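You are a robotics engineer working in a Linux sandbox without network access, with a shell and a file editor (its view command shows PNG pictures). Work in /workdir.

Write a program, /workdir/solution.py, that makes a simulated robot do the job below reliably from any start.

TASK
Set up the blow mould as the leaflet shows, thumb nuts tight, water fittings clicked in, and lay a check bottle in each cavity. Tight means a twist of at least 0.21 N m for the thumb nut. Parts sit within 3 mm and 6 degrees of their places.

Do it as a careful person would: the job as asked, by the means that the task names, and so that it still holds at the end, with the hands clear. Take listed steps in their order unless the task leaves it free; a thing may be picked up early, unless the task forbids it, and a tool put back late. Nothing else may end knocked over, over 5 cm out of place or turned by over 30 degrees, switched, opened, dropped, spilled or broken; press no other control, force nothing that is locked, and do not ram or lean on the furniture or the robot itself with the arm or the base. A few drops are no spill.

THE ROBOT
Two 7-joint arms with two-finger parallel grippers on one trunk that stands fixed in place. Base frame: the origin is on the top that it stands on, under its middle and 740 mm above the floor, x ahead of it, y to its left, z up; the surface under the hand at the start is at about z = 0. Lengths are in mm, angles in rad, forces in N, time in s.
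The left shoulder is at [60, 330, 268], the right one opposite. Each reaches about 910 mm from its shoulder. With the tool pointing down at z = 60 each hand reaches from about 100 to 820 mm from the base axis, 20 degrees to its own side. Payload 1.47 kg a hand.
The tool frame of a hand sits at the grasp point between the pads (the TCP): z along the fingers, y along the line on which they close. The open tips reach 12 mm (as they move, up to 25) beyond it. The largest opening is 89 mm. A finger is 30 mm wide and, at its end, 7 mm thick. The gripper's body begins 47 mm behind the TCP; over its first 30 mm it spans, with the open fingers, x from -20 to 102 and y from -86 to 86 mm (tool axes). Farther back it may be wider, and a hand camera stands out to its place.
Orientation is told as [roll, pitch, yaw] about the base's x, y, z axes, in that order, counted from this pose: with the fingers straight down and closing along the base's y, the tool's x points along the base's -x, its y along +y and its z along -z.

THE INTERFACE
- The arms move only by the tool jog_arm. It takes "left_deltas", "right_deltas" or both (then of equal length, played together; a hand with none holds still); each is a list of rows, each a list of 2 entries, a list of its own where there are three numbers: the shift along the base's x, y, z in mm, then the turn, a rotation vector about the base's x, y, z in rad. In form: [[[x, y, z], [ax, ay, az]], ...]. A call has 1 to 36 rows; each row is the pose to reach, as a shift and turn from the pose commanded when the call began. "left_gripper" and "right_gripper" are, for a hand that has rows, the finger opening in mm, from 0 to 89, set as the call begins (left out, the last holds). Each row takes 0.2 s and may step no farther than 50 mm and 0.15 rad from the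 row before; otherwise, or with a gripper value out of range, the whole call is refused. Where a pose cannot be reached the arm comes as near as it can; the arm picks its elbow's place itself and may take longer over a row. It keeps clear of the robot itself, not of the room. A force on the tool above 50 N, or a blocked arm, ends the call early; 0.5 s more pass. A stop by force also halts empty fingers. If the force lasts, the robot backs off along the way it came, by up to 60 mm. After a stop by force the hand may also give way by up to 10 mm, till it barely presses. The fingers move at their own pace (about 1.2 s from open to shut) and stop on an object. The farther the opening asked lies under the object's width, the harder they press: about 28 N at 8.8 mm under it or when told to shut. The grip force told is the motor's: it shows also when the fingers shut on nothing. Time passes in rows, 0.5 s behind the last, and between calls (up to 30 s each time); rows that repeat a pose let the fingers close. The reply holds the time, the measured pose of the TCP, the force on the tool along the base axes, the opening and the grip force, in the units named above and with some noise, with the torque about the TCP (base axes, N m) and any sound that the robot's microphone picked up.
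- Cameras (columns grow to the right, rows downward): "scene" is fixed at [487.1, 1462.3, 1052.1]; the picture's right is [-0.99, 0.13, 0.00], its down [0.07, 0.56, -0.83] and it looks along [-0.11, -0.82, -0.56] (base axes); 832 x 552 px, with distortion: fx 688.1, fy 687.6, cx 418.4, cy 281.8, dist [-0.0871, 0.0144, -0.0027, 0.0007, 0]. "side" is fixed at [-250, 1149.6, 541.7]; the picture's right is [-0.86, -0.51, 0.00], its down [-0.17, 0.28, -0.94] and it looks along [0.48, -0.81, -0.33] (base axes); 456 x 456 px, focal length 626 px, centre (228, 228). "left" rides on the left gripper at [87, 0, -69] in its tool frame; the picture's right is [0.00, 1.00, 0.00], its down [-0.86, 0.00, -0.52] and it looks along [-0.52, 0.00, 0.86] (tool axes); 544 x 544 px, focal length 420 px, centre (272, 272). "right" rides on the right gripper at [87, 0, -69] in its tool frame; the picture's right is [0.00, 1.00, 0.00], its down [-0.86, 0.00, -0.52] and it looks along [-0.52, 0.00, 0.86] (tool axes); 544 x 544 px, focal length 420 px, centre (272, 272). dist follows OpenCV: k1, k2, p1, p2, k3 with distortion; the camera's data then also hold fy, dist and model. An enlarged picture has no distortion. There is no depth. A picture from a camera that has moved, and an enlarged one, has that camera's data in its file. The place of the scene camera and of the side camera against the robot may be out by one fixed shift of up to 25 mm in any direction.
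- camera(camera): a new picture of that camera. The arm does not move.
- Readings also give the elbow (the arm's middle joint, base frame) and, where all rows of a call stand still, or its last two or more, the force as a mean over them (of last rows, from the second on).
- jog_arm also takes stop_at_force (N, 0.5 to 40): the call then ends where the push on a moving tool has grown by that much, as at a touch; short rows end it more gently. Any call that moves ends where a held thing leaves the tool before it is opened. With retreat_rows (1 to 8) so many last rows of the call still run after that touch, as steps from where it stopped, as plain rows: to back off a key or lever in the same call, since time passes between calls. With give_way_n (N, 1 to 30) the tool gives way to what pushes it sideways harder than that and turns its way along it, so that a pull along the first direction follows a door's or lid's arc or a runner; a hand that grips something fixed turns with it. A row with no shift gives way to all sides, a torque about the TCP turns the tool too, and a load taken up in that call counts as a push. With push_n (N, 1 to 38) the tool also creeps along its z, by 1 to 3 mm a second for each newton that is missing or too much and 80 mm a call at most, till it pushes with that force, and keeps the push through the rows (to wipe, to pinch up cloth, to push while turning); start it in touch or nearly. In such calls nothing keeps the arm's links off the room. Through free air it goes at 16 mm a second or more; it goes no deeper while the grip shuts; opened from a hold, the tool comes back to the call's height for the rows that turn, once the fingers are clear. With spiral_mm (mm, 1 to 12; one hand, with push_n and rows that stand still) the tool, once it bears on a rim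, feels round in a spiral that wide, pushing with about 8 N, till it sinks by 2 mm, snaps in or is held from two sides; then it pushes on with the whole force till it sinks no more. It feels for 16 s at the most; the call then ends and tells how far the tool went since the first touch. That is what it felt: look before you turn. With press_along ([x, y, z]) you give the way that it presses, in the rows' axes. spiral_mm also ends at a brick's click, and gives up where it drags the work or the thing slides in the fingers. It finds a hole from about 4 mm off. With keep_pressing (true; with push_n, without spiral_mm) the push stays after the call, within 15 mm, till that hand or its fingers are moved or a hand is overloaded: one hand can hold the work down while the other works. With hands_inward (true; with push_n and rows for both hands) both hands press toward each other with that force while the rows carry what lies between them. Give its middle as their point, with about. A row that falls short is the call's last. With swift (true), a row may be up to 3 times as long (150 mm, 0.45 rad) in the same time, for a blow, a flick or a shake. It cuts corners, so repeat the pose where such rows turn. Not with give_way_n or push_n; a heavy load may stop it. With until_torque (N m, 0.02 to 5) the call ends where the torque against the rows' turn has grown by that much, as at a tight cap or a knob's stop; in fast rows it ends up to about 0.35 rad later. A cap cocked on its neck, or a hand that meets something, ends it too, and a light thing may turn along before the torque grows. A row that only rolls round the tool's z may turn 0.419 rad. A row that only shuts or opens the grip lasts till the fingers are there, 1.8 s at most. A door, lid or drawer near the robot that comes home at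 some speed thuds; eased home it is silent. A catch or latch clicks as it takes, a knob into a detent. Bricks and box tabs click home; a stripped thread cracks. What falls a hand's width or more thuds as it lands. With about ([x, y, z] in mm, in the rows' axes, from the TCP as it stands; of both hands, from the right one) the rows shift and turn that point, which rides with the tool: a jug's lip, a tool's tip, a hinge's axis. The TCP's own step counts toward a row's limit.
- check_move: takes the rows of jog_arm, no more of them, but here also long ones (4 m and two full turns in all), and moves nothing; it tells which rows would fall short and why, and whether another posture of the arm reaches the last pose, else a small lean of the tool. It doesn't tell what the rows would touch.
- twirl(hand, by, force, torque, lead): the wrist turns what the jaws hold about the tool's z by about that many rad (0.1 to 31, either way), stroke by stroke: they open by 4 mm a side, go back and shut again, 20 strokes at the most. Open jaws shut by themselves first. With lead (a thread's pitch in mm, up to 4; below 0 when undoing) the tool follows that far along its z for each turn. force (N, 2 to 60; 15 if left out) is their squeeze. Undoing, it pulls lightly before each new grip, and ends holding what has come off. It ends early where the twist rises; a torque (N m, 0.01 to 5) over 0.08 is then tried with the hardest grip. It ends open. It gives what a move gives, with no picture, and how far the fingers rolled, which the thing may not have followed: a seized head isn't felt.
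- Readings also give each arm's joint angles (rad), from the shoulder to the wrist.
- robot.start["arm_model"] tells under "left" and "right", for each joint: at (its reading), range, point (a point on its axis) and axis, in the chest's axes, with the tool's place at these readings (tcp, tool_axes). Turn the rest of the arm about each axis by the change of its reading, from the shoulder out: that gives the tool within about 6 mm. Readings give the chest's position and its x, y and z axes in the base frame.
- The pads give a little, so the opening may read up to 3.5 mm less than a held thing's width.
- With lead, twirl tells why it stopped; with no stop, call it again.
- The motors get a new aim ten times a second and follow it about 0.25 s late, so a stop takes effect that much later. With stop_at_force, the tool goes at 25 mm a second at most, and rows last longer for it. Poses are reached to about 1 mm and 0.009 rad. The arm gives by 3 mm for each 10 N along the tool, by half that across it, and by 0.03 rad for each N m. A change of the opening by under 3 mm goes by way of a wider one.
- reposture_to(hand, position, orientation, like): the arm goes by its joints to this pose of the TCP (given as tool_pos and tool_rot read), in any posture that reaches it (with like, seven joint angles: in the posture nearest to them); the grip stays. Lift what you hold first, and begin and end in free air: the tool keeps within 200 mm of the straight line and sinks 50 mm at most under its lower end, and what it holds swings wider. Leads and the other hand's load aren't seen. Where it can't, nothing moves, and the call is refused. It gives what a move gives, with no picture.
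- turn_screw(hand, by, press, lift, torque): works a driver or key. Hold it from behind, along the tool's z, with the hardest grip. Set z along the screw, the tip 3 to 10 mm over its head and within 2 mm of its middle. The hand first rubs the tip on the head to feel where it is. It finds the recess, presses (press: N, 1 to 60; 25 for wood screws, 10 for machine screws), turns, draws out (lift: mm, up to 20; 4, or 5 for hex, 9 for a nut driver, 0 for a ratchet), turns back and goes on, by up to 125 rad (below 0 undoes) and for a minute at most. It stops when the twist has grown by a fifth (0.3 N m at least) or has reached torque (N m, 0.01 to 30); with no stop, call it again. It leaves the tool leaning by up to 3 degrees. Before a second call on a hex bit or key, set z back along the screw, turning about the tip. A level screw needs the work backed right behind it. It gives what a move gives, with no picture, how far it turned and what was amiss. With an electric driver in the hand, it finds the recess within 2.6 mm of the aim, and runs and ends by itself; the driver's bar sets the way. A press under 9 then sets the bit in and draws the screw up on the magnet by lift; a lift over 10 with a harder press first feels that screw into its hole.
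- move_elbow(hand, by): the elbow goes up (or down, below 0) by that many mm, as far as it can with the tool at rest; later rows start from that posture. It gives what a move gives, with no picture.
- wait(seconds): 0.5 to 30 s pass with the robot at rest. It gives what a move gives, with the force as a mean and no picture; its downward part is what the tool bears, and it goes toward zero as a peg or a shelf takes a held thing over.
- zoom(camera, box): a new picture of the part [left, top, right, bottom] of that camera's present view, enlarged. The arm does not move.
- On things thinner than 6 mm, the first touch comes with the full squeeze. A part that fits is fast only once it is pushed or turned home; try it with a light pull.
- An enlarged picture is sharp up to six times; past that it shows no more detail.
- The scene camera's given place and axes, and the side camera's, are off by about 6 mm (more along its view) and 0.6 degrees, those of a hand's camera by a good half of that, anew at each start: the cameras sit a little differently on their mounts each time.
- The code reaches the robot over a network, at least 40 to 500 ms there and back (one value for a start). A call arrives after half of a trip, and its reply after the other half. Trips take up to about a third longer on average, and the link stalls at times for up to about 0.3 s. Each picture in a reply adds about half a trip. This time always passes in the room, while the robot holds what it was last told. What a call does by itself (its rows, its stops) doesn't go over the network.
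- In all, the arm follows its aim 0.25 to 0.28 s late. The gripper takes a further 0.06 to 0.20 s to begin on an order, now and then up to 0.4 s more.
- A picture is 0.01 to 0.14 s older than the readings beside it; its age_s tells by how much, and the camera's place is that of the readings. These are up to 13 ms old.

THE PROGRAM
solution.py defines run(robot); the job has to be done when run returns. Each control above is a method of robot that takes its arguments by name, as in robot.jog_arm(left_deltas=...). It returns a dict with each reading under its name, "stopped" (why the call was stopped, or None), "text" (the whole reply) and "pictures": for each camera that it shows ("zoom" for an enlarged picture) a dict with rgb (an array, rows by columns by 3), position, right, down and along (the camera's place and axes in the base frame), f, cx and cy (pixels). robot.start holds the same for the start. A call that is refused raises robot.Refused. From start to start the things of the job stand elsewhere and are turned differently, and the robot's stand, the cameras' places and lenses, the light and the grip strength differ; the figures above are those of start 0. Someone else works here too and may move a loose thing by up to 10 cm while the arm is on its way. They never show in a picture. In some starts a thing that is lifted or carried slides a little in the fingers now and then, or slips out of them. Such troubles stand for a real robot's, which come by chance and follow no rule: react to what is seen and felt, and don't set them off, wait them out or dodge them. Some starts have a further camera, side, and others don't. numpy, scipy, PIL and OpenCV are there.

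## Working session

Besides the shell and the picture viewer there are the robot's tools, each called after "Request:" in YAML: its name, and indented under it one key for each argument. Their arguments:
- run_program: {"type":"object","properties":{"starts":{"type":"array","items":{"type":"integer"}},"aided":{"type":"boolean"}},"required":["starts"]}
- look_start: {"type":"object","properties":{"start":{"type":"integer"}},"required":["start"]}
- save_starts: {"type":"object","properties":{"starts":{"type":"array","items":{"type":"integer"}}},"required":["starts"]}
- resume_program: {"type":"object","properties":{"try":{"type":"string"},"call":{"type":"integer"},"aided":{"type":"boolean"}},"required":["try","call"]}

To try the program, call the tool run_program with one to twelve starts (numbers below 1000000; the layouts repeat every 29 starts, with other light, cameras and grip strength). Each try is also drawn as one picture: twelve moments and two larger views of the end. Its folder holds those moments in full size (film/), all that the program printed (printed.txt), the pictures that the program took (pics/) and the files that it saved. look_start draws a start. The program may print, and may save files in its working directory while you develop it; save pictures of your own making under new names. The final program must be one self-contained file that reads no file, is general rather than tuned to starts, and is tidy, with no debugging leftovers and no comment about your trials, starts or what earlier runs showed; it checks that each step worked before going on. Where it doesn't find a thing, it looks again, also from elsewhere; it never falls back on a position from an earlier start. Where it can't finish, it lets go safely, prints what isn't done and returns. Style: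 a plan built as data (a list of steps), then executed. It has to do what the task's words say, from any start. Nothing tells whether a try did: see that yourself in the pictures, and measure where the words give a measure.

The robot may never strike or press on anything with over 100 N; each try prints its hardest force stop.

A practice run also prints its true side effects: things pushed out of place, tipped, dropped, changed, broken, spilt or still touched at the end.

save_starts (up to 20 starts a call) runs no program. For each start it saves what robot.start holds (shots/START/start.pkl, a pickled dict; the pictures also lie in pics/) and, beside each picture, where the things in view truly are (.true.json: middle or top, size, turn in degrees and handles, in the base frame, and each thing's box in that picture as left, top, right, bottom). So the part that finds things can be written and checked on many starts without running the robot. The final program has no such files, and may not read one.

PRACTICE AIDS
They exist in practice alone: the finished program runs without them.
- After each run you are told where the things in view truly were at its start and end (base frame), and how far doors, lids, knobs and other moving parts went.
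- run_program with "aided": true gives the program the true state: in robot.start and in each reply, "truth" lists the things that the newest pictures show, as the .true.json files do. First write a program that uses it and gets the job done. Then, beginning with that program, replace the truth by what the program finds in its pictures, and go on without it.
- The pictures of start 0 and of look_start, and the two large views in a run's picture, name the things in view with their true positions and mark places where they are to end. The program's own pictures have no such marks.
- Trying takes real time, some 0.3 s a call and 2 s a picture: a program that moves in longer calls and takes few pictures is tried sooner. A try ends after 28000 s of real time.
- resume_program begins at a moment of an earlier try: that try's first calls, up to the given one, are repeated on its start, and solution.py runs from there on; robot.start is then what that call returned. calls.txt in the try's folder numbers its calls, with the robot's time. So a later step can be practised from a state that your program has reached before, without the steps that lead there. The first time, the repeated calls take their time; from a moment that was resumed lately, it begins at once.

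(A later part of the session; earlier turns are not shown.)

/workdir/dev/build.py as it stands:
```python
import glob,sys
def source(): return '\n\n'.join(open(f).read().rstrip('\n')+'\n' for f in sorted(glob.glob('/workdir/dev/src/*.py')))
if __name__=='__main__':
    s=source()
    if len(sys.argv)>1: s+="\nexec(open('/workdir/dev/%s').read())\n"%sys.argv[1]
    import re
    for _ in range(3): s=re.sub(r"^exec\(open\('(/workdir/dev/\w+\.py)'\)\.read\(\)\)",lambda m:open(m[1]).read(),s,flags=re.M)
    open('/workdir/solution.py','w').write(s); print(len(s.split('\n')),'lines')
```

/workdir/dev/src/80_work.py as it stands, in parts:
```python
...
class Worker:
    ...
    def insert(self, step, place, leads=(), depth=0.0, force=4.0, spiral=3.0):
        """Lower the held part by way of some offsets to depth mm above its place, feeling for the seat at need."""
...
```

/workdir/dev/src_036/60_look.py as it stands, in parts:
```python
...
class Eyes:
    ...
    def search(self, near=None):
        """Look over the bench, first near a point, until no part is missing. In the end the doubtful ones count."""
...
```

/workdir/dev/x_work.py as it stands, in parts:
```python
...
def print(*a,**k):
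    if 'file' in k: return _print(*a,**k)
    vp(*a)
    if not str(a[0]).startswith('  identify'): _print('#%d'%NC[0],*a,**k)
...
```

```bash
cd /workdir && cat > dev/t_tidy.py <<'EOF'
import sys,re,ast,collections; sys.path.insert(0,'/workdir/dev')
from build import source
s=source(); L=s.split('\n'); print(len(L),'lines')
for i,l in enumerate(L,1):
    if len(l)>120 or l!=l.rstrip(): print('long/ws',i,len(l),l[:60])
t=ast.parse(s); defs=collections.Counter(); uses=collections.Counter()
for n in ast.walk(t):
    if isinstance(n,(ast.FunctionDef,ast.ClassDef)): defs[n.name]+=1
    if isinstance(n,ast.Name): (uses if isinstance(n.ctx,ast.Load) else defs)[n.id]+=1
    if isinstance(n,ast.Attribute): (uses if isinstance(n.ctx,ast.Load) else defs)[n.attr]+=1
    if isinstance(n,ast.alias): defs[(n.asname or n.name)]+=1
    if isinstance(n,ast.arg): defs[n.arg]+=1
print('unused',[d for d in defs if not uses[d] and not d.startswith('_')])
for f in ast.walk(t):
    if isinstance(f,ast.FunctionDef):
        st={n.id for n in ast.walk(f) if isinstance(n,ast.Name) and isinstance(n.ctx,ast.Store)}|{a.arg for a in f.args.args}
        ld={n.id for n in ast.walk(f) if isinstance(n,ast.Name) and isinstance(n.ctx,ast.Load)}
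        u=st-ld-{'_','self'}
        if u: print('local unused',f.name,u)
print([ (i,l.strip()) for i,l in enumerate(L,1) if re.search(r'\b(open\(|truth|aided|debug|TODO|trial|start \d|run \d)',l)])
EOF
python3 dev/t_tidy.py; cat dev/src/40_arm.py; python3 dev/build.py x_work.py; cp -r dev/src dev/src_039
```

```text
2324 lines
unused ['yaw_of', 'run']
local unused limbs {'eye', 'pitch'}
local unused gather {'layer'}
[(615, 'trial = pose @ frame((p[6], p[7], 0), turn(Z * p[8] / 300))'), (616, 'return np.concatenate([0.05 * p] + [(view.project(apply(trial, marks)) - pixels).ravel()')]
# ---------------------------------------------------------------- the arms' build

HAND_DOWN = np.diag([-1.0, 1.0, -1.0])
CAMERA = frame((86.7, 0, -69.3), np.array([[0, 1, 0], [-0.8559, 0, -0.5172], [-0.5172, 0, 0.8559]]).T)
FOCAL, PIXELS = 420.0, 544
PAD_HALF_WIDTH, PAD_LENGTH, WIDEST = 15.5, 38.0, 89.0
SWIVELS = np.array([0, 0.5, -0.5, 1.0, -1.0, 1.5, -1.5])

# The links of the right arm with all joints at zero: joint, radius, and a path from the base's axis.
LINKS = ((1, 50, [(0, 0, 268), (0, 95, 268), (0, 85, 330), (0, 0, 430)]),
         (2, 47, [(0, 0, 460), (52, 0, 561)]),
         (3, 45, [(52, -75, 561), (-25, 0, 680)]),
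         (4, 45, [(-25, 0, 720), (-25, -45, 830), (-25, -55, 903), (-25, 25, 903)]),
         (5, 40, [(-25, 0, 903), (-101, 0, 895), (-101, 0, 985)]))


def tip(gap):
    """How far the finger tips reach beyond the TCP."""
    return np.sqrt(55 ** 2 - (gap / 2 - 9) ** 2) - 30


@functools.cache
def fingers(gap):
    y, z = gap / 2, tip(gap)
    return Kind("fingers", Shape([box for s in SIDES for box in (
        Box((-PAD_HALF_WIDTH, PAD_HALF_WIDTH), (s * y, s * (y + 7)), (z - 40, z)),
        Box((-8, 8), (s * y, s * (y + 12.5)), (z - 40, z - 8)),
        Box((-13, 13), (s * (y + 1), s * (y + 17)), (z - 54, z - 38)),
        Box((-13, 13), (s * (y + 17), s * (y + 30)), (z - 75, z - 48)),
        Box((-13, 13), (s * (y + 30), s * max(y + 43, 52)), (z - 85, z - 58)))], pitch=3.0))


PALM = Shape([Box((-20, 32), (-52, 52), (-100, -46)), Box((-35, 38), (-52, 52), (-155, -100)),
              Box((76, 112), (-13, 13), (-98, -65)), Box((38, 90), (-10, 10), (-128, -92)),
              Box((-56, -32), (-15, 15), (-118, -82))], pitch=8.0)
PALM_BALLS = np.array([(5, -25, -75, 31), (5, 25, -75, 31), (0, -20, -125, 39), (0, 20, -125, 39),
                       (94, 0, -82, 23), (60, 0, -108, 15), (-42, 0, -100, 20), (0, 0, -15, 22)], float)
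COLUMNS = np.array([(60.0, 330.0, 0.0), (60.0, -330.0, 0.0)])
COLUMN_BALLS = np.array([(16, 0, 64, 60), (-27, 0, 69, 61), (10, 0, 119, 53), (3, 0, 148, 62), (6, 0, 193, 55),
                         (0, 0, 245, 56)])


def column_clearance(tools, gap):
    """How much nearer the robot would let a hand come to an arm's column, for a stack of poses."""
    y, z = gap / 2, tip(gap)
    half = np.array([(0, y - 2, z - 17, 31), (0, y + 32, z - 74, 21), (0, 58, -45, 19), (6, 20, -68, 45),
                     (-21, 0, -107, 45), (107, 12, -82, 12), (-54, 15, -83, 12), (0, 0, -200, 40)])
    hand = np.vstack([half, half * (1, -1, 1, 1)])
    apart = apply(tools, hand[:, :3])[:, :, None, None] - (COLUMNS[:, None] + COLUMN_BALLS[:, :3])
    return (norm(apart, axis=-1) - hand[:, 3, None, None] - COLUMN_BALLS[:, 3]).min((1, 2, 3))


def off_columns(tools, reach):
    """A level direction away from the arms' columns that fades out at reach mm from them."""
    away = (tools[..., None, :3, 3] - COLUMNS) * (1, 1, 0)
    return (unit(away) * np.clip((reach - norm(away, axis=-1, keepdims=True)) / 80, 0, 1)).sum(-2)


def joint_line(a, b, pitch):
    """Evenly spaced postures from one to another, no more than pitch apart."""
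    return np.linspace(a, b, 2 + int(abs(np.subtract(a, b) / pitch).max()))


class Arm:
    """Kinematics for stacks of joint angles."""

    def __init__(self, start, hand):
        model = start["arm_model"][hand]
        chest = np.array(start["chest position"])
        self.limits, self.points, self.axes = np.array(model["range"]), model["point"] + chest, unit(model["axis"])
        self.tool = frame(model["tcp"] + chest, turn(rotvec(np.transpose(model["tool_axes"]))))
        links, self.tool = self.links(-np.array(model["at"]))
        self.points, self.axes = self.joints(links)
        self.base = self.points[0] * (1, 1, 0)
        self.mirror = np.where(np.arange(7) % 2, 1, np.sign(self.axes[0, 2]))
        balls = [(joint, radius, a + t * (np.subtract(b, a))) for joint, radius, path in LINKS
                 for a, b in zip(path, path[1:]) for t in steps(0, 1, 45 / norm(np.subtract(b, a)))]
        self.ball_joints = np.array([b[0] for b in balls] + [6] * len(PALM_BALLS))
        self.ball_radii = np.array([b[1] for b in balls] + list(PALM_BALLS[:, 3]))
        self.ball_points = np.vstack([self.base + np.array([b[2] for b in balls]) * (1, self.mirror[0], 1),
                                      apply(self.tool, PALM_BALLS[:, :3])])
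        apart = self.ball_joints - self.ball_joints[:, None]
        self.ball_pairs = np.nonzero((apart >= 3) | ((apart == 2) & (self.ball_joints[:, None] == 4)))

    def links(self, q):
        """How each link is moved from where it is with all joints at zero, and the tool's pose."""
        moves = np.zeros((*q.shape, 4, 4))
        spins = turn((q[..., None] * self.axes).reshape(-1, 3)).reshape(*q.shape, 3, 3)
        moves[..., :3, :3], moves[..., 3, 3] = spins, 1
        moves[..., :3, 3] = self.points - (spins @ self.points[..., None])[..., 0]
        for i in range(1, 7):
            moves[..., i, :, :] = moves[..., i - 1, :, :] @ moves[..., i, :, :]
        return moves, moves[..., 6, :, :] @ self.tool

    def joints(self, links):
        spins = links[..., :3, :3]
        return (spins @ self.points[..., None])[..., 0] + links[..., :3, 3], (spins @ self.axes[..., None])[..., 0]

    def pose(self, q):
        return self.links(q)[1]

    def balls(self, q):
        """The centres of the balls that stand for the arm and the hand."""
        links = self.links(q)[0][..., self.ball_joints, :, :]
        return (links[..., :3, :3] @ self.ball_points[..., None])[..., 0] + links[..., :3, 3]

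    def own_clearance(self, balls):
        a, b = self.ball_pairs
        return (norm(balls[..., a, :] - balls[..., b, :], axis=-1) - self.ball_radii[a] - self.ball_radii[b]).min(-1)

    def solve(self, poses, q):
        """Joint angles for the poses, found from q with its third angle kept, and which of them are usable."""
        q, free = q.copy(), [0, 1, 3, 4, 5, 6]
        active = np.arange(len(q))
        for _ in range(30):
            links, tools = self.links(q[active])
            miss = np.hstack([(poses[active, :3, 3] - tools[:, :3, 3]) / 300,
                              rotvec(poses[active, :3, :3] @ tools[:, :3, :3].transpose(0, 2, 1))])
            points, axes = self.joints(links)
            rows = np.concatenate([np.cross(axes, tools[:, None, :3, 3] - points) / 300, axes], -1)[:, free]
            step = np.linalg.solve(rows @ rows.transpose(0, 2, 1) + 1e-3 * np.eye(6), rows @ miss[..., None])[..., 0]
            q[active[:, None], free] += step / np.maximum(1, abs(step).max(1, keepdims=True) / 0.5)
            active = active[norm(miss, axis=1) > 2e-3]
            if not len(active):
                break
        q[:, [0, 4, 6]] = (q[:, [0, 4, 6]] + np.pi) % (2 * np.pi) - np.pi
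        usable = ((q > self.limits[:, 0] + 0.06) & (q < self.limits[:, 1] - 0.06)).all(1) & (q[:, 3] > 0.6)
        usable[active] = False
        return q, usable

    def seeds(self, poses, swivel):
        """Joint angles from which to solve: elbow up, the arm turned toward the wrist."""
        wrist = poses[:, :3, 3] - 247 * poses[:, :3, 2] - self.base
        azimuth = np.arctan2(wrist[:, 1], wrist[:, 0])
        q = np.tile([0, -0.1, swivel, 1.9, 0, 1.3, 0], (len(poses), 1))
        q[:, 0] = azimuth - swivel
        left = rotvec(self.pose(q * self.mirror)[:, :3, :3].transpose(0, 2, 1) @ poses[:, :3, :3])
        q[:, 6] = left[:, 2]
        return q * self.mirror
2447 lines
```

Request:
run_program:
  starts: [90,91,92,94,96,98,101,105,106,112,113,114]

```text
start 90: the program ran to its end; ended at 2097 s after 793 calls; force stops 0; side effects: none; picture: runs/039_start90/film.png
truly, at the start (base frame, mm): base insert middle [150.0, 115.0, 19.0], turned -55.0 degrees; base insert middle [192.0, 10.0, 19.0], turned 74.0 degrees; body insert middle [103.0, -231.0, 19.0], turned -77.0 degrees; body insert middle [382.0, 66.0, 19.0], turned -13.0 degrees; neck insert middle [55.0, -93.0, 19.0], turned 175.0 degrees; neck insert middle [406.0, 167.0, 19.0], turned 158.0 degrees; clamp bar middle [447.0, -236.0, 16.0], turned -90.0 degrees; guide pin middle [493.0, -382.0, 28.0], turned 77.0 degrees; guide bush middle [368.0, -439.0, 10.0], turned 167.0 degrees; check bottle middle [383.0, -528.0, 42.0], turned -94.0 degrees; clamp bar middle [511.0, -235.0, 16.0], turned -90.0 degrees; guide pin middle [448.0, -385.0, 28.0], turned -44.0 degrees; guide bush middle [296.0, -760.0, 18.0], turned -126.0 degrees; check bottle middle [377.0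, -608.0, 42.0], turned -94.0 degrees; thumb nut middle [329.0, -691.0, 7.0], turned 126.0 degrees; blue water fitting middle [49.0, -547.0, 18.0], turned -78.0 degrees
truly, at the end (base frame, mm): base insert middle [256.0, -318.0, 43.0], turned -90.0 degrees; base insert middle [256.0, -182.0, 43.0], turned -90.0 degrees; body insert middle [300.0, -318.0, 43.0], turned -90.0 degrees; body insert middle [300.0, -182.0, 43.0], turned 90.0 degrees; neck insert middle [349.0, -182.0, 43.0], turned -90.0 degrees; neck insert middle [349.0, -318.0, 43.0], turned -91.0 degrees; clamp bar middle [373.0, -251.0, 44.0], turned -90.0 degrees; guide pin middle [277.0, -378.0, 55.0], turned 48.0 degrees; guide bush middle [277.0, -122.0, 45.0], turned 60.0 degrees; check bottle middle [310.0, -182.0, 62.0], turned -90.0 degrees; clamp bar middle [236.0, -250.0, 44.0], turned -90.0 degrees; guide pin middle [333.0, -122.0, 55.0], turned 33.0 degrees; guide bush middle [333.0, -378.0, 45.0], turned -119.0 degrees; check bottle middle [309.0, -318.0, 62.0], turned -90.0 degrees; thumb nut middle [373.0, -250.0, 55.0], turned -64.0 degrees; blue water fitting middle [225.0, -122.0, 48.0], turned -134.0 degrees
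#494 blue water fitting on the blue side: the blue water fitting slipped out of the fingers.
                                                                                                                                                                                                                                                                                                                                                                                                                                                                                                                                                                                                                                                                                                                                                                                                                                                                                                                                                                                                                                                                                                                                                                                                                                                
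fitted 18 calls 793 views 179 real 2669 cpu 301 mem 300

start 91: the program ran to its end; ended at 1991 s after 810 calls; force stops 0; side effects: none; picture: runs/039_start91/film.png
truly, at the start (base frame, mm): base insert middle [135.0, 55.0, 19.0], turned 53.0 degrees; base insert middle [468.0, 235.0, 19.0], turned -9.0 degrees; body insert middle [247.0, 244.0, 19.0], turned 161.0 degrees; body insert middle [509.0, 394.0, 19.0], turned -167.0 degrees; neck insert middle [386.0, 253.0, 19.0], turned 105.0 degrees; neck insert middle [340.0, 363.0, 19.0], turned -66.0 degrees; clamp bar middle [453.0, 60.0, 16.0], turned -90.0 degrees; guide pin middle [352.0, -179.0, 16.0], turned -117.0 degrees; guide bush middle [141.0, -93.0, 18.0], turned -38.0 degrees; check bottle middle [385.0, -271.0, 42.0], turned -89.0 degrees; clamp bar middle [517.0, 60.0, 16.0], turned -90.0 degrees; guide pin middle [496.0, -74.0, 28.0], turned 115.0 degrees; guide bush middle [246.0, -190.0, 11.0], turned -7.0 degrees; check bottle middle [386.0, -351.0, 42.0], turned -89.0 degrees; thumb nut middle [180.0, -291.0, 10.0], turned 71.0 degrees; blue water fitting middle [211.0, -489.0, 18.0], turned -99.0 degrees
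truly, at the end (base frame, mm): base insert middle [256.0, 68.0, 43.0], turned -90.0 degrees; base insert middle [256.0, -68.0, 43.0], turned -90.0 degrees; body insert middle [301.0, 68.0, 43.0], turned 90.0 degrees; body insert middle [301.0, -68.0, 43.0], turned 90.0 degrees; neck insert middle [350.0, 68.0, 43.0], turned -90.0 degrees; neck insert middle [350.0, -68.0, 43.0], turned -90.0 degrees; clamp bar middle [373.0, 1.0, 44.0], turned -90.0 degrees; guide pin middle [277.0, -128.0, 55.0], turned -71.0 degrees; guide bush middle [277.0, 128.0, 45.0], turned 23.0 degrees; check bottle middle [309.0, 67.0, 62.0], turned -90.0 degrees; clamp bar middle [237.0, -1.0, 44.0], turned -90.0 degrees; guide pin middle [333.0, 128.0, 55.0], turned -176.0 degrees; guide bush middle [333.0, -128.0, 45.0], turned -16.0 degrees; check bottle middle [309.0, -68.0, 62.0], turned -90.0 degrees; thumb nut middle [237.0, 0.0, 55.0], turned 10.0 degrees; blue water fitting middle [225.0, 128.0, 47.0], turned 5.0 degrees
#416 thumb nut on the near stud: the thumb nut slipped out of the fingers.
#442 thumb nut on the near stud: the thumb nut slipped out of the fingers.
#590 guide bush on the red side: the guide bush was not gripped squarely.
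#674 guide pin on the blue side: the guide pin does not go in.
                                                                                                                                                                                                                                                                                                                                                                                                                                                                                                                                                                                                                                                                                                                                                                                                                                                                                                                                                                                                                                                                                                                                                                                                                                                
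fitted 18 calls 810 views 204 real 2781 cpu 384 mem 305

start 92: the program ran to its end; ended at 1662 s after 673 calls; force stops 0; side effects: none; picture: runs/039_start92/film.png
truly, at the start (base frame, mm): base insert middle [405.0, 175.0, 19.0], turned -158.0 degrees; base insert middle [142.0, 254.0, 19.0], turned -112.0 degrees; body insert middle [563.0, 226.0, 19.0], turned 170.0 degrees; body insert middle [304.0, 315.0, 19.0], turned 162.0 degrees; neck insert middle [429.0, 293.0, 19.0], turned 82.0 degrees; neck insert middle [98.0, 83.0, 19.0], turned -13.0 degrees; clamp bar middle [453.0, 10.0, 16.0], turned -90.0 degrees; guide pin middle [92.0, -136.0, 28.0], turned -46.0 degrees; guide bush middle [479.0, -125.0, 18.0], turned 100.0 degrees; check bottle middle [388.0, -344.0, 42.0], turned -91.0 degrees; clamp bar middle [517.0, 10.0, 16.0], turned -90.0 degrees; guide pin middle [525.0, -140.0, 28.0], turned 87.0 degrees; guide bush middle [469.0, -251.0, 10.0], turned -48.0 degrees; check bottle middle [386.0, -424.0, 42.0], turned -91.0 degrees; thumb nut middle [153.0, -364.0, 7.0], turned 104.0 degrees; blue water fitting middle [494.0, -231.0, 18.0], turned -106.0 degrees
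truly, at the end (base frame, mm): base insert middle [256.0, 18.0, 43.0], turned -90.0 degrees; base insert middle [256.0, -118.0, 43.0], turned -90.0 degrees; body insert middle [300.0, -118.0, 43.0], turned -90.0 degrees; body insert middle [301.0, 18.0, 43.0], turned 90.0 degrees; neck insert middle [350.0, -118.0, 43.0], turned -90.0 degrees; neck insert middle [350.0, 18.0, 43.0], turned -90.0 degrees; clamp bar middle [373.0, -49.0, 44.0], turned -90.0 degrees; guide pin middle [277.0, -178.0, 55.0], turned -91.0 degrees; guide bush middle [277.0, 78.0, 45.0], turned 131.0 degrees; check bottle middle [311.0, 18.0, 62.0], turned -90.0 degrees; clamp bar middle [237.0, -51.0, 44.0], turned -90.0 degrees; guide pin middle [333.0, 78.0, 55.0], turned 117.0 degrees; guide bush middle [333.0, -178.0, 45.0], turned 59.0 degrees; check bottle middle [310.0, -118.0, 62.0], turned -91.0 degrees; thumb nut middle [237.0, -50.0, 55.0], turned 59.0 degrees; blue water fitting middle [225.0, 78.0, 47.0], turned -16.0 degrees
                                                                                                                                                                                                                                                                                                                                                                                                                                                                                                                                                                                                                                                                                                                                                                                                                                                                                                                                                                                                                                                                                                                                                                                                                                                
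fitted 18 calls 668 views 161 real 2215 cpu 241 mem 294

start 94: the program ran to its end; ended at 2156 s after 768 calls; force stops 0; side effects: none; picture: runs/039_start94/film.png
truly, at the start (base frame, mm): base insert middle [130.0, -40.0, 19.0], turned -136.0 degrees; base insert middle [514.0, 267.0, 19.0], turned 30.0 degrees; body insert middle [53.0, 146.0, 19.0], turned -171.0 degrees; body insert middle [474.0, 176.0, 19.0], turned -52.0 degrees; neck insert middle [381.0, 96.0, 19.0], turned -148.0 degrees; neck insert middle [242.0, 180.0, 19.0], turned 179.0 degrees; clamp bar middle [450.0, -79.0, 16.0], turned -94.0 degrees; guide pin middle [456.0, -290.0, 28.0], turned 124.0 degrees; guide bush middle [504.0, -280.0, 18.0], turned -37.0 degrees; check bottle middle [383.0, -421.0, 42.0], turned -90.0 degrees; clamp bar middle [514.0, -84.0, 16.0], turned -94.0 degrees; guide pin middle [4.0, -411.0, 28.0], turned 167.0 degrees; guide bush middle [494.0, -380.0, 18.0], turned 161.0 degrees; check bottle middle [383.0, -501.0, 42.0], turned -90.0 degrees; thumb nut middle [249.0, -612.0, 7.0], turned 147.0 degrees; blue water fitting middle [246.0, -338.0, 14.0], turned 9.0 degrees
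truly, at the end (base frame, mm): base insert middle [256.0, -82.0, 43.0], turned -90.0 degrees; base insert middle [256.0, -218.0, 43.0], turned -90.0 degrees; body insert middle [300.0, -218.0, 43.0], turned -90.0 degrees; body insert middle [301.0, -82.0, 43.0], turned -90.0 degrees; neck insert middle [350.0, -82.0, 43.0], turned -90.0 degrees; neck insert middle [350.0, -218.0, 43.0], turned -90.0 degrees; clamp bar middle [373.0, -150.0, 44.0], turned -90.0 degrees; guide pin middle [456.0, -290.0, 28.0], turned 124.0 degrees; guide bush middle [504.0, -280.0, 18.0], turned -37.0 degrees; check bottle middle [383.0, -421.0, 42.0], turned -90.0 degrees; clamp bar middle [237.0, -150.0, 44.0], turned -90.0 degrees; guide pin middle [4.0, -411.0, 28.0], turned 167.0 degrees; guide bush middle [494.0, -380.0, 18.0], turned 161.0 degrees; check bottle middle [383.0, -501.0, 42.0], turned -90.0 degrees; thumb nut middle [237.0, -150.0, 55.0], turned 151.0 degrees; blue water fitting middle [225.0, -22.0, 47.0], turned 67.0 degrees
de: no hand gets at the red water fitting.
#700  SHOVE red water fitting [ 125. -359.    9.] None 6s
#700 red water fitting on the red side: no hand gets at the red water fitting.
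#709  SHOVE red water fitting [ 125. -359.    9.] None 14s
#709 red water fitting on the red side: no hand gets at the red water fitting.
#718  SHOVE red water fitting [ 126. -359.    9.] None 5s
#718 red water fitting on the red side: no hand gets at the red water fitting.
#727  SHOVE red water fitting [ 125. -359.    9.] None 6s
#727 red water fitting on the red side: no hand gets at the red water fitting.
#736  SHOVE red water fitting [ 125. -359.    9.] None 7s
#736 red water fitting on the red side: no hand gets at the red water fitting.
#745  SHOVE red water fitting [ 125. -359.    9.] None 6s
#745 red water fitting on the red side: no hand gets at the red water fitting.
#754 Stopped: gave up on the red water fitting on the red side.
#758 Not done: red water fitting on the red side.
#758 Not done: guide bush on the blue side.
#758 Not done: guide bush on the red side.
#758 Not done: guide pin on the blue side.
#758 Not done: guide pin on the red side.
#758 Not done: check bottle on the blue side.
#758 Not done: check bottle on the red side.
                                                                                                                                                                                                                                                                                                                                                                                                                                                                                                                                                                                                                                                                                                                                                                                                                                                                                                                                                                                                                                                                                                                                                                                                                                                
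fitted 11 calls 758 views 207 real 3280 cpu 859 mem 410

start 96: the program ran to its end; ended at 1639 s after 699 calls; force stops 0; side effects: none; picture: runs/039_start96/film.png
truly, at the start (base frame, mm): base insert middle [267.0, 301.0, 19.0], turned -64.0 degrees; base insert middle [478.0, 151.0, 19.0], turned 127.0 degrees; body insert middle [561.0, 251.0, 19.0], turned 14.0 degrees; body insert middle [399.0, 317.0, 19.0], turned 103.0 degrees; neck insert middle [336.0, 188.0, 19.0], turned -150.0 degrees; neck insert middle [132.0, 202.0, 19.0], turned -43.0 degrees; clamp bar middle [449.0, -10.0, 16.0], turned -93.0 degrees; guide pin middle [345.0, -505.0, 28.0], turned -156.0 degrees; guide bush middle [508.0, -290.0, 18.0], turned 28.0 degrees; check bottle middle [356.0, -304.0, 42.0], turned -87.0 degrees; clamp bar middle [513.0, -13.0, 16.0], turned -93.0 degrees; guide pin middle [107.0, 16.0, 28.0], turned 93.0 degrees; guide bush middle [494.0, -177.0, 18.0], turned 78.0 degrees; check bottle middle [361.0, -384.0, 42.0], turned -87.0 degrees; thumb nut middle [445.0, -230.0, 7.0], turned 66.0 degrees; blue water fitting middle [150.0, -51.0, 18.0], turned -105.0 degrees
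truly, at the end (base frame, mm): base insert middle [256.0, -118.0, 43.0], turned -90.0 degrees; base insert middle [256.0, 18.0, 43.0], turned -90.0 degrees; body insert middle [300.0, -118.0, 43.0], turned -90.0 degrees; body insert middle [301.0, 18.0, 43.0], turned 90.0 degrees; neck insert middle [350.0, 18.0, 43.0], turned -90.0 degrees; neck insert middle [350.0, -118.0, 43.0], turned -90.0 degrees; clamp bar middle [373.0, -49.0, 44.0], turned -90.0 degrees; guide pin middle [277.0, -178.0, 55.0], turned 24.0 degrees; guide bush middle [333.0, -178.0, 45.0], turned 103.0 degrees; check bottle middle [309.0, 18.0, 61.0], turned -90.0 degrees; clamp bar middle [237.0, -50.0, 44.0], turned -90.0 degrees; guide pin middle [333.0, 78.0, 55.0], turned -57.0 degrees; guide bush middle [277.0, 78.0, 45.0], turned 79.0 degrees; check bottle middle [309.0, -118.0, 62.0], turned -90.0 degrees; thumb nut middle [373.0, -50.0, 55.0], turned 101.0 degrees; blue water fitting middle [225.0, 78.0, 47.0], turned -59.0 degrees
#130 base insert on the blue side: the base insert slipped out of the fingers.
#328 clamp bar on the near stud: the clamp bar slipped out of the fingers.
#521 guide bush on the red side: the guide bush slipped out of the fingers.
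                                                                                                                                                                                                                                                                                                                                                                                                                                                                                                                                                                                                                                                                                                                                                                                                                                                                                                                                                                                                                                                                                                                                                                                                                                                
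fitted 18 calls 699 views 171 real 2186 cpu 233 mem 301

start 98: the program ran to its end; ended at 1657 s after 668 calls; force stops 0; side effects: none; picture: runs/039_start98/film.png
truly, at the start (base frame, mm): base insert middle [328.0, 110.0, 19.0], turned 86.0 degrees; base insert middle [142.0, -69.0, 19.0], turned -48.0 degrees; body insert middle [123.0, 213.0, 19.0], turned -34.0 degrees; body insert middle [243.0, 264.0, 19.0], turned -141.0 degrees; neck insert middle [453.0, 230.0, 19.0], turned -177.0 degrees; neck insert middle [96.0, 112.0, 19.0], turned -115.0 degrees; clamp bar middle [453.0, -90.0, 16.0], turned -90.0 degrees; guide pin middle [126.0, -140.0, 28.0], turned -142.0 degrees; guide bush middle [413.0, -308.0, 18.0], turned -78.0 degrees; check bottle middle [408.0, -425.0, 42.0], turned -90.0 degrees; clamp bar middle [517.0, -90.0, 16.0], turned -90.0 degrees; guide pin middle [177.0, -326.0, 28.0], turned 18.0 degrees; guide bush middle [476.0, -238.0, 18.0], turned -161.0 degrees; check bottle middle [408.0, -505.0, 42.0], turned -90.0 degrees; thumb nut middle [242.0, -619.0, 7.0], turned -77.0 degrees; blue water fitting middle [355.0, -339.0, 9.0], turned -179.0 degrees
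truly, at the end (base frame, mm): base insert middle [256.0, -218.0, 43.0], turned -90.0 degrees; base insert middle [256.0, -82.0, 43.0], turned -90.0 degrees; body insert middle [300.0, -82.0, 43.0], turned -90.0 degrees; body insert middle [300.0, -218.0, 43.0], turned 90.0 degrees; neck insert middle [350.0, -218.0, 43.0], turned -90.0 degrees; neck insert middle [350.0, -82.0, 43.0], turned -90.0 degrees; clamp bar middle [373.0, -150.0, 44.0], turned -90.0 degrees; guide pin middle [333.0, -22.0, 55.0], turned 128.0 degrees; guide bush middle [333.0, -278.0, 45.0], turned 27.0 degrees; check bottle middle [309.0, -81.0, 62.0], turned -90.0 degrees; clamp bar middle [237.0, -150.0, 44.0], turned -90.0 degrees; guide pin middle [277.0, -278.0, 55.0], turned 4.0 degrees; guide bush middle [277.0, -22.0, 45.0], turned -146.0 degrees; check bottle middle [310.0, -218.0, 62.0], turned -90.0 degrees; thumb nut middle [237.0, -150.0, 55.0], turned 25.0 degrees; blue water fitting middle [225.0, -22.0, 49.0], turned -34.0 degrees
                                                                                                                                                                                                                                                                                                                                                                                                                                                                                                                                                                                                                                                                                                                                                                                                                                                                                                                                                                                                                                                                                                                                                                                                                                                
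fitted 18 calls 668 views 158 real 2232 cpu 228 mem 292

start 101: the program ran to its end; ended at 1967 s after 763 calls; force stops 0; side effects: none; picture: runs/039_start101/film.png
truly, at the start (base frame, mm): base insert middle [441.0, 337.0, 19.0], turned -80.0 degrees; base insert middle [197.0, 310.0, 19.0], turned 62.0 degrees; body insert middle [412.0, 193.0, 19.0], turned -45.0 degrees; body insert middle [145.0, 211.0, 19.0], turned 78.0 degrees; neck insert middle [444.0, 414.0, 19.0], turned 16.0 degrees; neck insert middle [316.0, 216.0, 19.0], turned -91.0 degrees; clamp bar middle [453.0, 10.0, 16.0], turned -90.0 degrees; guide pin middle [524.0, -244.0, 28.0], turned -4.0 degrees; guide bush middle [270.0, -556.0, 18.0], turned 75.0 degrees; check bottle middle [376.0, -327.0, 42.0], turned -90.0 degrees; clamp bar middle [517.0, 10.0, 16.0], turned -90.0 degrees; guide pin middle [436.0, -182.0, 28.0], turned -41.0 degrees; guide bush middle [323.0, -235.0, 18.0], turned 53.0 degrees; check bottle middle [375.0, -407.0, 42.0], turned -90.0 degrees; thumb nut middle [193.0, -527.0, 7.0], turned -54.0 degrees; blue water fitting middle [271.0, -217.0, 26.0], turned 2.0 degrees
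truly, at the end (base frame, mm): base insert middle [256.0, -118.0, 43.0], turned -90.0 degrees; base insert middle [256.0, 18.0, 43.0], turned -90.0 degrees; body insert middle [301.0, 18.0, 43.0], turned -90.0 degrees; body insert middle [300.0, -118.0, 43.0], turned 90.0 degrees; neck insert middle [350.0, -118.0, 43.0], turned -90.0 degrees; neck insert middle [350.0, 18.0, 43.0], turned -90.0 degrees; clamp bar middle [374.0, -50.0, 44.0], turned -90.0 degrees; guide pin middle [277.0, -178.0, 55.0], turned 102.0 degrees; guide bush middle [333.0, -178.0, 45.0], turned 76.0 degrees; check bottle middle [310.0, 18.0, 62.0], turned -89.0 degrees; clamp bar middle [237.0, -50.0, 44.0], turned -90.0 degrees; guide pin middle [333.0, 78.0, 55.0], turned 19.0 degrees; guide bush middle [277.0, 78.0, 45.0], turned -159.0 degrees; check bottle middle [310.0, -119.0, 62.0], turned -90.0 degrees; thumb nut middle [237.0, -50.0, 55.0], turned 115.0 degrees; blue water fitting middle [224.0, 78.0, 47.0], turned 168.0 degrees
#244 body insert on the blue side: the body insert was not gripped squarely.
                                                                                                                                                                                                                                                                                                                                                                                                                                                                                                                                                                                                                                                                                                                                                                                                                                                                                                                                                                                                                                                                                                                                                                                                                                                
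fitted 18 calls 758 views 181 real 2524 cpu 274 mem 296

start 105: the program ran to its end; ended at 1986 s after 698 calls; force stops 0; side effects: none; picture: runs/039_start105/film.png
truly, at the start (base frame, mm): base insert middle [287.0, 480.0, 19.0], turned -24.0 degrees; base insert middle [402.0, 469.0, 19.0], turned 80.0 degrees; body insert middle [73.0, 467.0, 19.0], turned 74.0 degrees; body insert middle [167.0, 645.0, 19.0], turned 16.0 degrees; neck insert middle [394.0, 695.0, 19.0], turned 174.0 degrees; neck insert middle [415.0, 595.0, 19.0], turned 13.0 degrees; clamp bar middle [450.0, 313.0, 16.0], turned -90.0 degrees; guide pin middle [386.0, 72.0, 9.0], turned -166.0 degrees; guide bush middle [532.0, -49.0, 18.0], turned 58.0 degrees; check bottle middle [372.0, -22.0, 42.0], turned -89.0 degrees; clamp bar middle [514.0, 313.0, 16.0], turned -90.0 degrees; guide pin middle [413.0, -234.0, 28.0], turned -29.0 degrees; guide bush middle [367.0, -246.0, 18.0], turned -57.0 degrees; check bottle middle [374.0, -102.0, 42.0], turned -89.0 degrees; thumb nut middle [218.0, -224.0, 7.0], turned 50.0 degrees; blue water fitting middle [478.0, 135.0, 18.0], turned -149.0 degrees
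truly, at the end (base frame, mm): base insert middle [256.0, 318.0, 43.0], turned -90.0 degrees; base insert middle [256.0, 182.0, 43.0], turned -90.0 degrees; body insert middle [300.0, 318.0, 43.0], turned -90.0 degrees; body insert middle [301.0, 182.0, 43.0], turned -90.0 degrees; neck insert middle [350.0, 182.0, 43.0], turned -90.0 degrees; neck insert middle [349.0, 318.0, 43.0], turned -89.0 degrees; clamp bar middle [373.0, 250.0, 44.0], turned -90.0 degrees; guide pin middle [333.0, 378.0, 55.0], turned 128.0 degrees; guide bush middle [277.0, 378.0, 45.0], turned -51.0 degrees; check bottle middle [310.0, 318.0, 62.0], turned -90.0 degrees; clamp bar middle [238.0, 250.0, 44.0], turned 90.0 degrees; guide pin middle [277.0, 122.0, 55.0], turned 77.0 degrees; guide bush middle [333.0, 122.0, 45.0], turned -148.0 degrees; check bottle middle [309.0, 182.0, 62.0], turned -89.0 degrees; thumb nut middle [237.0, 250.0, 55.0], turned 179.0 degrees; blue water fitting middle [225.0, 378.0, 47.0], turned 2.0 degrees
                                                                                                                                                                                                                                                                                                                                                                                                                                                                                                                                                                                                                                                                                                                                                                                                                                                                                                                                                                                                                                                                                                                                                                                                                                                
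fitted 18 calls 698 views 157 real 2669 cpu 312 mem 296

start 106: the program ran to its end; ended at 1597 s after 664 calls; force stops 0; side effects: none; picture: runs/039_start106/film.png
truly, at the start (base frame, mm): base insert middle [296.0, 86.0, 19.0], turned -128.0 degrees; base insert middle [306.0, 300.0, 19.0], turned 139.0 degrees; body insert middle [368.0, 178.0, 19.0], turned 151.0 degrees; body insert middle [124.0, 112.0, 19.0], turned -152.0 degrees; neck insert middle [119.0, 17.0, 19.0], turned -67.0 degrees; neck insert middle [492.0, 238.0, 19.0], turned -49.0 degrees; clamp bar middle [453.0, -90.0, 16.0], turned -90.0 degrees; guide pin middle [66.0, -238.0, 28.0], turned -126.0 degrees; guide bush middle [475.0, -261.0, 18.0], turned 35.0 degrees; check bottle middle [383.0, -421.0, 42.0], turned -90.0 degrees; clamp bar middle [517.0, -90.0, 16.0], turned -90.0 degrees; guide pin middle [66.0, -455.0, 28.0], turned 158.0 degrees; guide bush middle [164.0, -213.0, 18.0], turned -40.0 degrees; check bottle middle [383.0, -501.0, 42.0], turned -90.0 degrees; thumb nut middle [458.0, -345.0, 7.0], turned 138.0 degrees; blue water fitting middle [248.0, -612.0, 18.0], turned -114.0 degrees
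truly, at the end (base frame, mm): base insert middle [256.0, -82.0, 43.0], turned -90.0 degrees; base insert middle [256.0, -218.0, 43.0], turned -90.0 degrees; body insert middle [301.0, -218.0, 43.0], turned 90.0 degrees; body insert middle [301.0, -82.0, 43.0], turned -90.0 degrees; neck insert middle [350.0, -82.0, 43.0], turned -90.0 degrees; neck insert middle [350.0, -218.0, 43.0], turned -90.0 degrees; clamp bar middle [373.0, -149.0, 44.0], turned -90.0 degrees; guide pin middle [333.0, -22.0, 55.0], turned 129.0 degrees; guide bush middle [333.0, -278.0, 45.0], turned 19.0 degrees; check bottle middle [309.0, -82.0, 61.0], turned -90.0 degrees; clamp bar middle [237.0, -150.0, 44.0], turned 90.0 degrees; guide pin middle [277.0, -278.0, 55.0], turned -97.0 degrees; guide bush middle [277.0, -22.0, 45.0], turned -84.0 degrees; check bottle middle [310.0, -218.0, 62.0], turned -90.0 degrees; thumb nut middle [373.0, -150.0, 55.0], turned -143.0 degrees; blue water fitting middle [225.0, -22.0, 47.0], turned -100.0 degrees
#557 check bottle on the blue side: the check bottle is not where it was.
                                                                                                                                                                                                                                                                                                                                                                                                                                                                                                                                                                                                                                                                                                                                                                                                                                                                                                                                                                                                                                                                                                                                                                                                                                                
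fitted 18 calls 664 views 159 real 2159 cpu 242 mem 291

start 112: the program ran to its end; ended at 1792 s after 685 calls; force stops 0; side effects: none; picture: runs/039_start112/film.png
truly, at the start (base frame, mm): base insert middle [128.0, 229.0, 19.0], turned -76.0 degrees; base insert middle [455.0, 352.0, 19.0], turned -10.0 degrees; body insert middle [144.0, 73.0, 19.0], turned 148.0 degrees; body insert middle [277.0, 189.0, 19.0], turned 50.0 degrees; neck insert middle [328.0, 302.0, 19.0], turned 41.0 degrees; neck insert middle [403.0, 205.0, 19.0], turned 121.0 degrees; clamp bar middle [453.0, 10.0, 16.0], turned -90.0 degrees; guide pin middle [242.0, -546.0, 28.0], turned 116.0 degrees; guide bush middle [248.0, -504.0, 18.0], turned 115.0 degrees; check bottle middle [383.0, -321.0, 42.0], turned -90.0 degrees; clamp bar middle [517.0, 10.0, 16.0], turned -90.0 degrees; guide pin middle [487.0, -127.0, 28.0], turned 100.0 degrees; guide bush middle [441.0, -506.0, 18.0], turned -103.0 degrees; check bottle middle [383.0, -401.0, 42.0], turned -90.0 degrees; thumb nut middle [175.0, -149.0, 7.0], turned -26.0 degrees; blue water fitting middle [161.0, -366.0, 9.0], turned -100.0 degrees
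truly, at the end (base frame, mm): base insert middle [256.0, 18.0, 43.0], turned -90.0 degrees; base insert middle [256.0, -118.0, 43.0], turned -90.0 degrees; body insert middle [301.0, 18.0, 43.0], turned 90.0 degrees; body insert middle [301.0, -118.0, 43.0], turned -89.0 degrees; neck insert middle [350.0, -118.0, 43.0], turned -90.0 degrees; neck insert middle [350.0, 18.0, 43.0], turned -90.0 degrees; clamp bar middle [373.0, -51.0, 44.0], turned -90.0 degrees; guide pin middle [277.0, -178.0, 55.0], turned -168.0 degrees; guide bush middle [277.0, 78.0, 45.0], turned -81.0 degrees; check bottle middle [310.0, 18.0, 62.0], turned -90.0 degrees; clamp bar middle [237.0, -50.0, 44.0], turned -90.0 degrees; guide pin middle [333.0, 78.0, 55.0], turned 131.0 degrees; guide bush middle [333.0, -178.0, 45.0], turned -163.0 degrees; check bottle middle [309.0, -118.0, 62.0], turned -90.0 degrees; thumb nut middle [237.0, -50.0, 55.0], turned -67.0 degrees; blue water fitting middle [225.0, 78.0, 48.0], turned -80.0 degrees
                                                                                                                                                                                                                                                                                                                                                                                                                                                                                                                                                                                                                                                                                                                                                                                                                                                                                                                                                                                                                                                                                                                                                                                                                                                
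fitted 18 calls 685 views 165 real 2367 cpu 252 mem 296

start 113: the program ran to its end; ended at 1738 s after 705 calls; force stops 0; side effects: none; picture: runs/039_start113/film.png
truly, at the start (base frame, mm): base insert middle [133.0, 207.0, 19.0], turned -50.0 degrees; base insert middle [359.0, 333.0, 19.0], turned 38.0 degrees; body insert middle [338.0, 185.0, 19.0], turned -27.0 degrees; body insert middle [589.0, 270.0, 19.0], turned 157.0 degrees; neck insert middle [439.0, 196.0, 19.0], turned 123.0 degrees; neck insert middle [107.0, 4.0, 19.0], turned -88.0 degrees; clamp bar middle [455.0, -4.0, 16.0], turned -90.0 degrees; guide pin middle [526.0, -144.0, 28.0], turned 77.0 degrees; guide bush middle [95.0, -131.0, 18.0], turned 110.0 degrees; check bottle middle [383.0, -321.0, 42.0], turned -90.0 degrees; clamp bar middle [519.0, -4.0, 16.0], turned -90.0 degrees; guide pin middle [344.0, -550.0, 28.0], turned -179.0 degrees; guide bush middle [123.0, -233.0, 18.0], turned 107.0 degrees; check bottle middle [383.0, -401.0, 42.0], turned -90.0 degrees; thumb nut middle [158.0, -409.0, 7.0], turned 53.0 degrees; blue water fitting middle [55.0, -419.0, 18.0], turned 163.0 degrees
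truly, at the end (base frame, mm): base insert middle [256.0, 18.0, 43.0], turned -90.0 degrees; base insert middle [256.0, -118.0, 43.0], turned -90.0 degrees; body insert middle [301.0, 18.0, 43.0], turned -90.0 degrees; body insert middle [301.0, -118.0, 43.0], turned 90.0 degrees; neck insert middle [350.0, 18.0, 43.0], turned -90.0 degrees; neck insert middle [350.0, -118.0, 43.0], turned -90.0 degrees; clamp bar middle [374.0, -51.0, 44.0], turned -90.0 degrees; guide pin middle [333.0, 78.0, 55.0], turned 122.0 degrees; guide bush middle [277.0, 78.0, 45.0], turned 94.0 degrees; check bottle middle [309.0, 18.0, 62.0], turned -90.0 degrees; clamp bar middle [237.0, -49.0, 44.0], turned -90.0 degrees; guide pin middle [277.0, -178.0, 55.0], turned 0.0 degrees; guide bush middle [333.0, -178.0, 45.0], turned -88.0 degrees; check bottle middle [310.0, -117.0, 62.0], turned -90.0 degrees; thumb nut middle [237.0, -50.0, 55.0], turned 162.0 degrees; blue water fitting middle [225.0, 78.0, 47.0], turned 44.0 degrees
                                                                                                                                                                                                                                                                                                                                                                                                                                                                                                                                                                                                                                                                                                                                                                                                                                                                                                                                                                                                                                                                                                                                                                                                                                                
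fitted 18 calls 705 views 162 real 2280 cpu 239 mem 288

start 114: the program ran to its end; ended at 1730 s after 666 calls; force stops 0; side effects: none; picture: runs/039_start114/film.png
truly, at the start (base frame, mm): base insert middle [165.0, 416.0, 19.0], turned -8.0 degrees; base insert middle [524.0, 419.0, 19.0], turned -175.0 degrees; body insert middle [95.0, 178.0, 19.0], turned 158.0 degrees; body insert middle [449.0, 544.0, 19.0], turned 28.0 degrees; neck insert middle [290.0, 375.0, 19.0], turned 32.0 degrees; neck insert middle [205.0, 525.0, 19.0], turned -27.0 degrees; clamp bar middle [454.0, 221.0, 16.0], turned -93.0 degrees; guide pin middle [272.0, -316.0, 28.0], turned 120.0 degrees; guide bush middle [195.0, 77.0, 18.0], turned 23.0 degrees; check bottle middle [383.0, -121.0, 42.0], turned -90.0 degrees; clamp bar middle [518.0, 218.0, 16.0], turned -93.0 degrees; guide pin middle [48.0, -213.0, 28.0], turned 56.0 degrees; guide bush middle [89.0, 23.0, 18.0], turned -139.0 degrees; check bottle middle [383.0, -201.0, 42.0], turned -90.0 degrees; thumb nut middle [281.0, -30.0, 9.0], turned 162.0 degrees; blue water fitting middle [524.0, -145.0, 18.0], turned 33.0 degrees
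truly, at the end (base frame, mm): base insert middle [256.0, 218.0, 43.0], turned -90.0 degrees; base insert middle [256.0, 82.0, 43.0], turned -90.0 degrees; body insert middle [301.0, 218.0, 43.0], turned -90.0 degrees; body insert middle [301.0, 82.0, 43.0], turned 90.0 degrees; neck insert middle [350.0, 218.0, 43.0], turned -90.0 degrees; neck insert middle [350.0, 82.0, 43.0], turned -90.0 degrees; clamp bar middle [373.0, 151.0, 44.0], turned -90.0 degrees; guide pin middle [277.0, 22.0, 55.0], turned 150.0 degrees; guide bush middle [277.0, 278.0, 45.0], turned 8.0 degrees; check bottle middle [311.0, 218.0, 61.0], turned -90.0 degrees; clamp bar middle [236.0, 151.0, 44.0], turned -91.0 degrees; guide pin middle [333.0, 278.0, 55.0], turned -34.0 degrees; guide bush middle [333.0, 22.0, 45.0], turned 72.0 degrees; check bottle middle [310.0, 82.0, 62.0], turned -90.0 degrees; thumb nut middle [237.0, 150.0, 55.0], turned 123.0 degrees; blue water fitting middle [225.0, 279.0, 47.0], turned -27.0 degrees
#234 body insert on the blue side: the body insert slipped out of the fingers.
                                                                                                                                                                                                                                                                                                                                                                                                                                                                                                                                                                                                                                                                                                                                                                                                                                                                                                                                                                                                                                                                                                                                                                                                                                                
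fitted 18 calls 666 views 159 real 2415 cpu 272 mem 287
```

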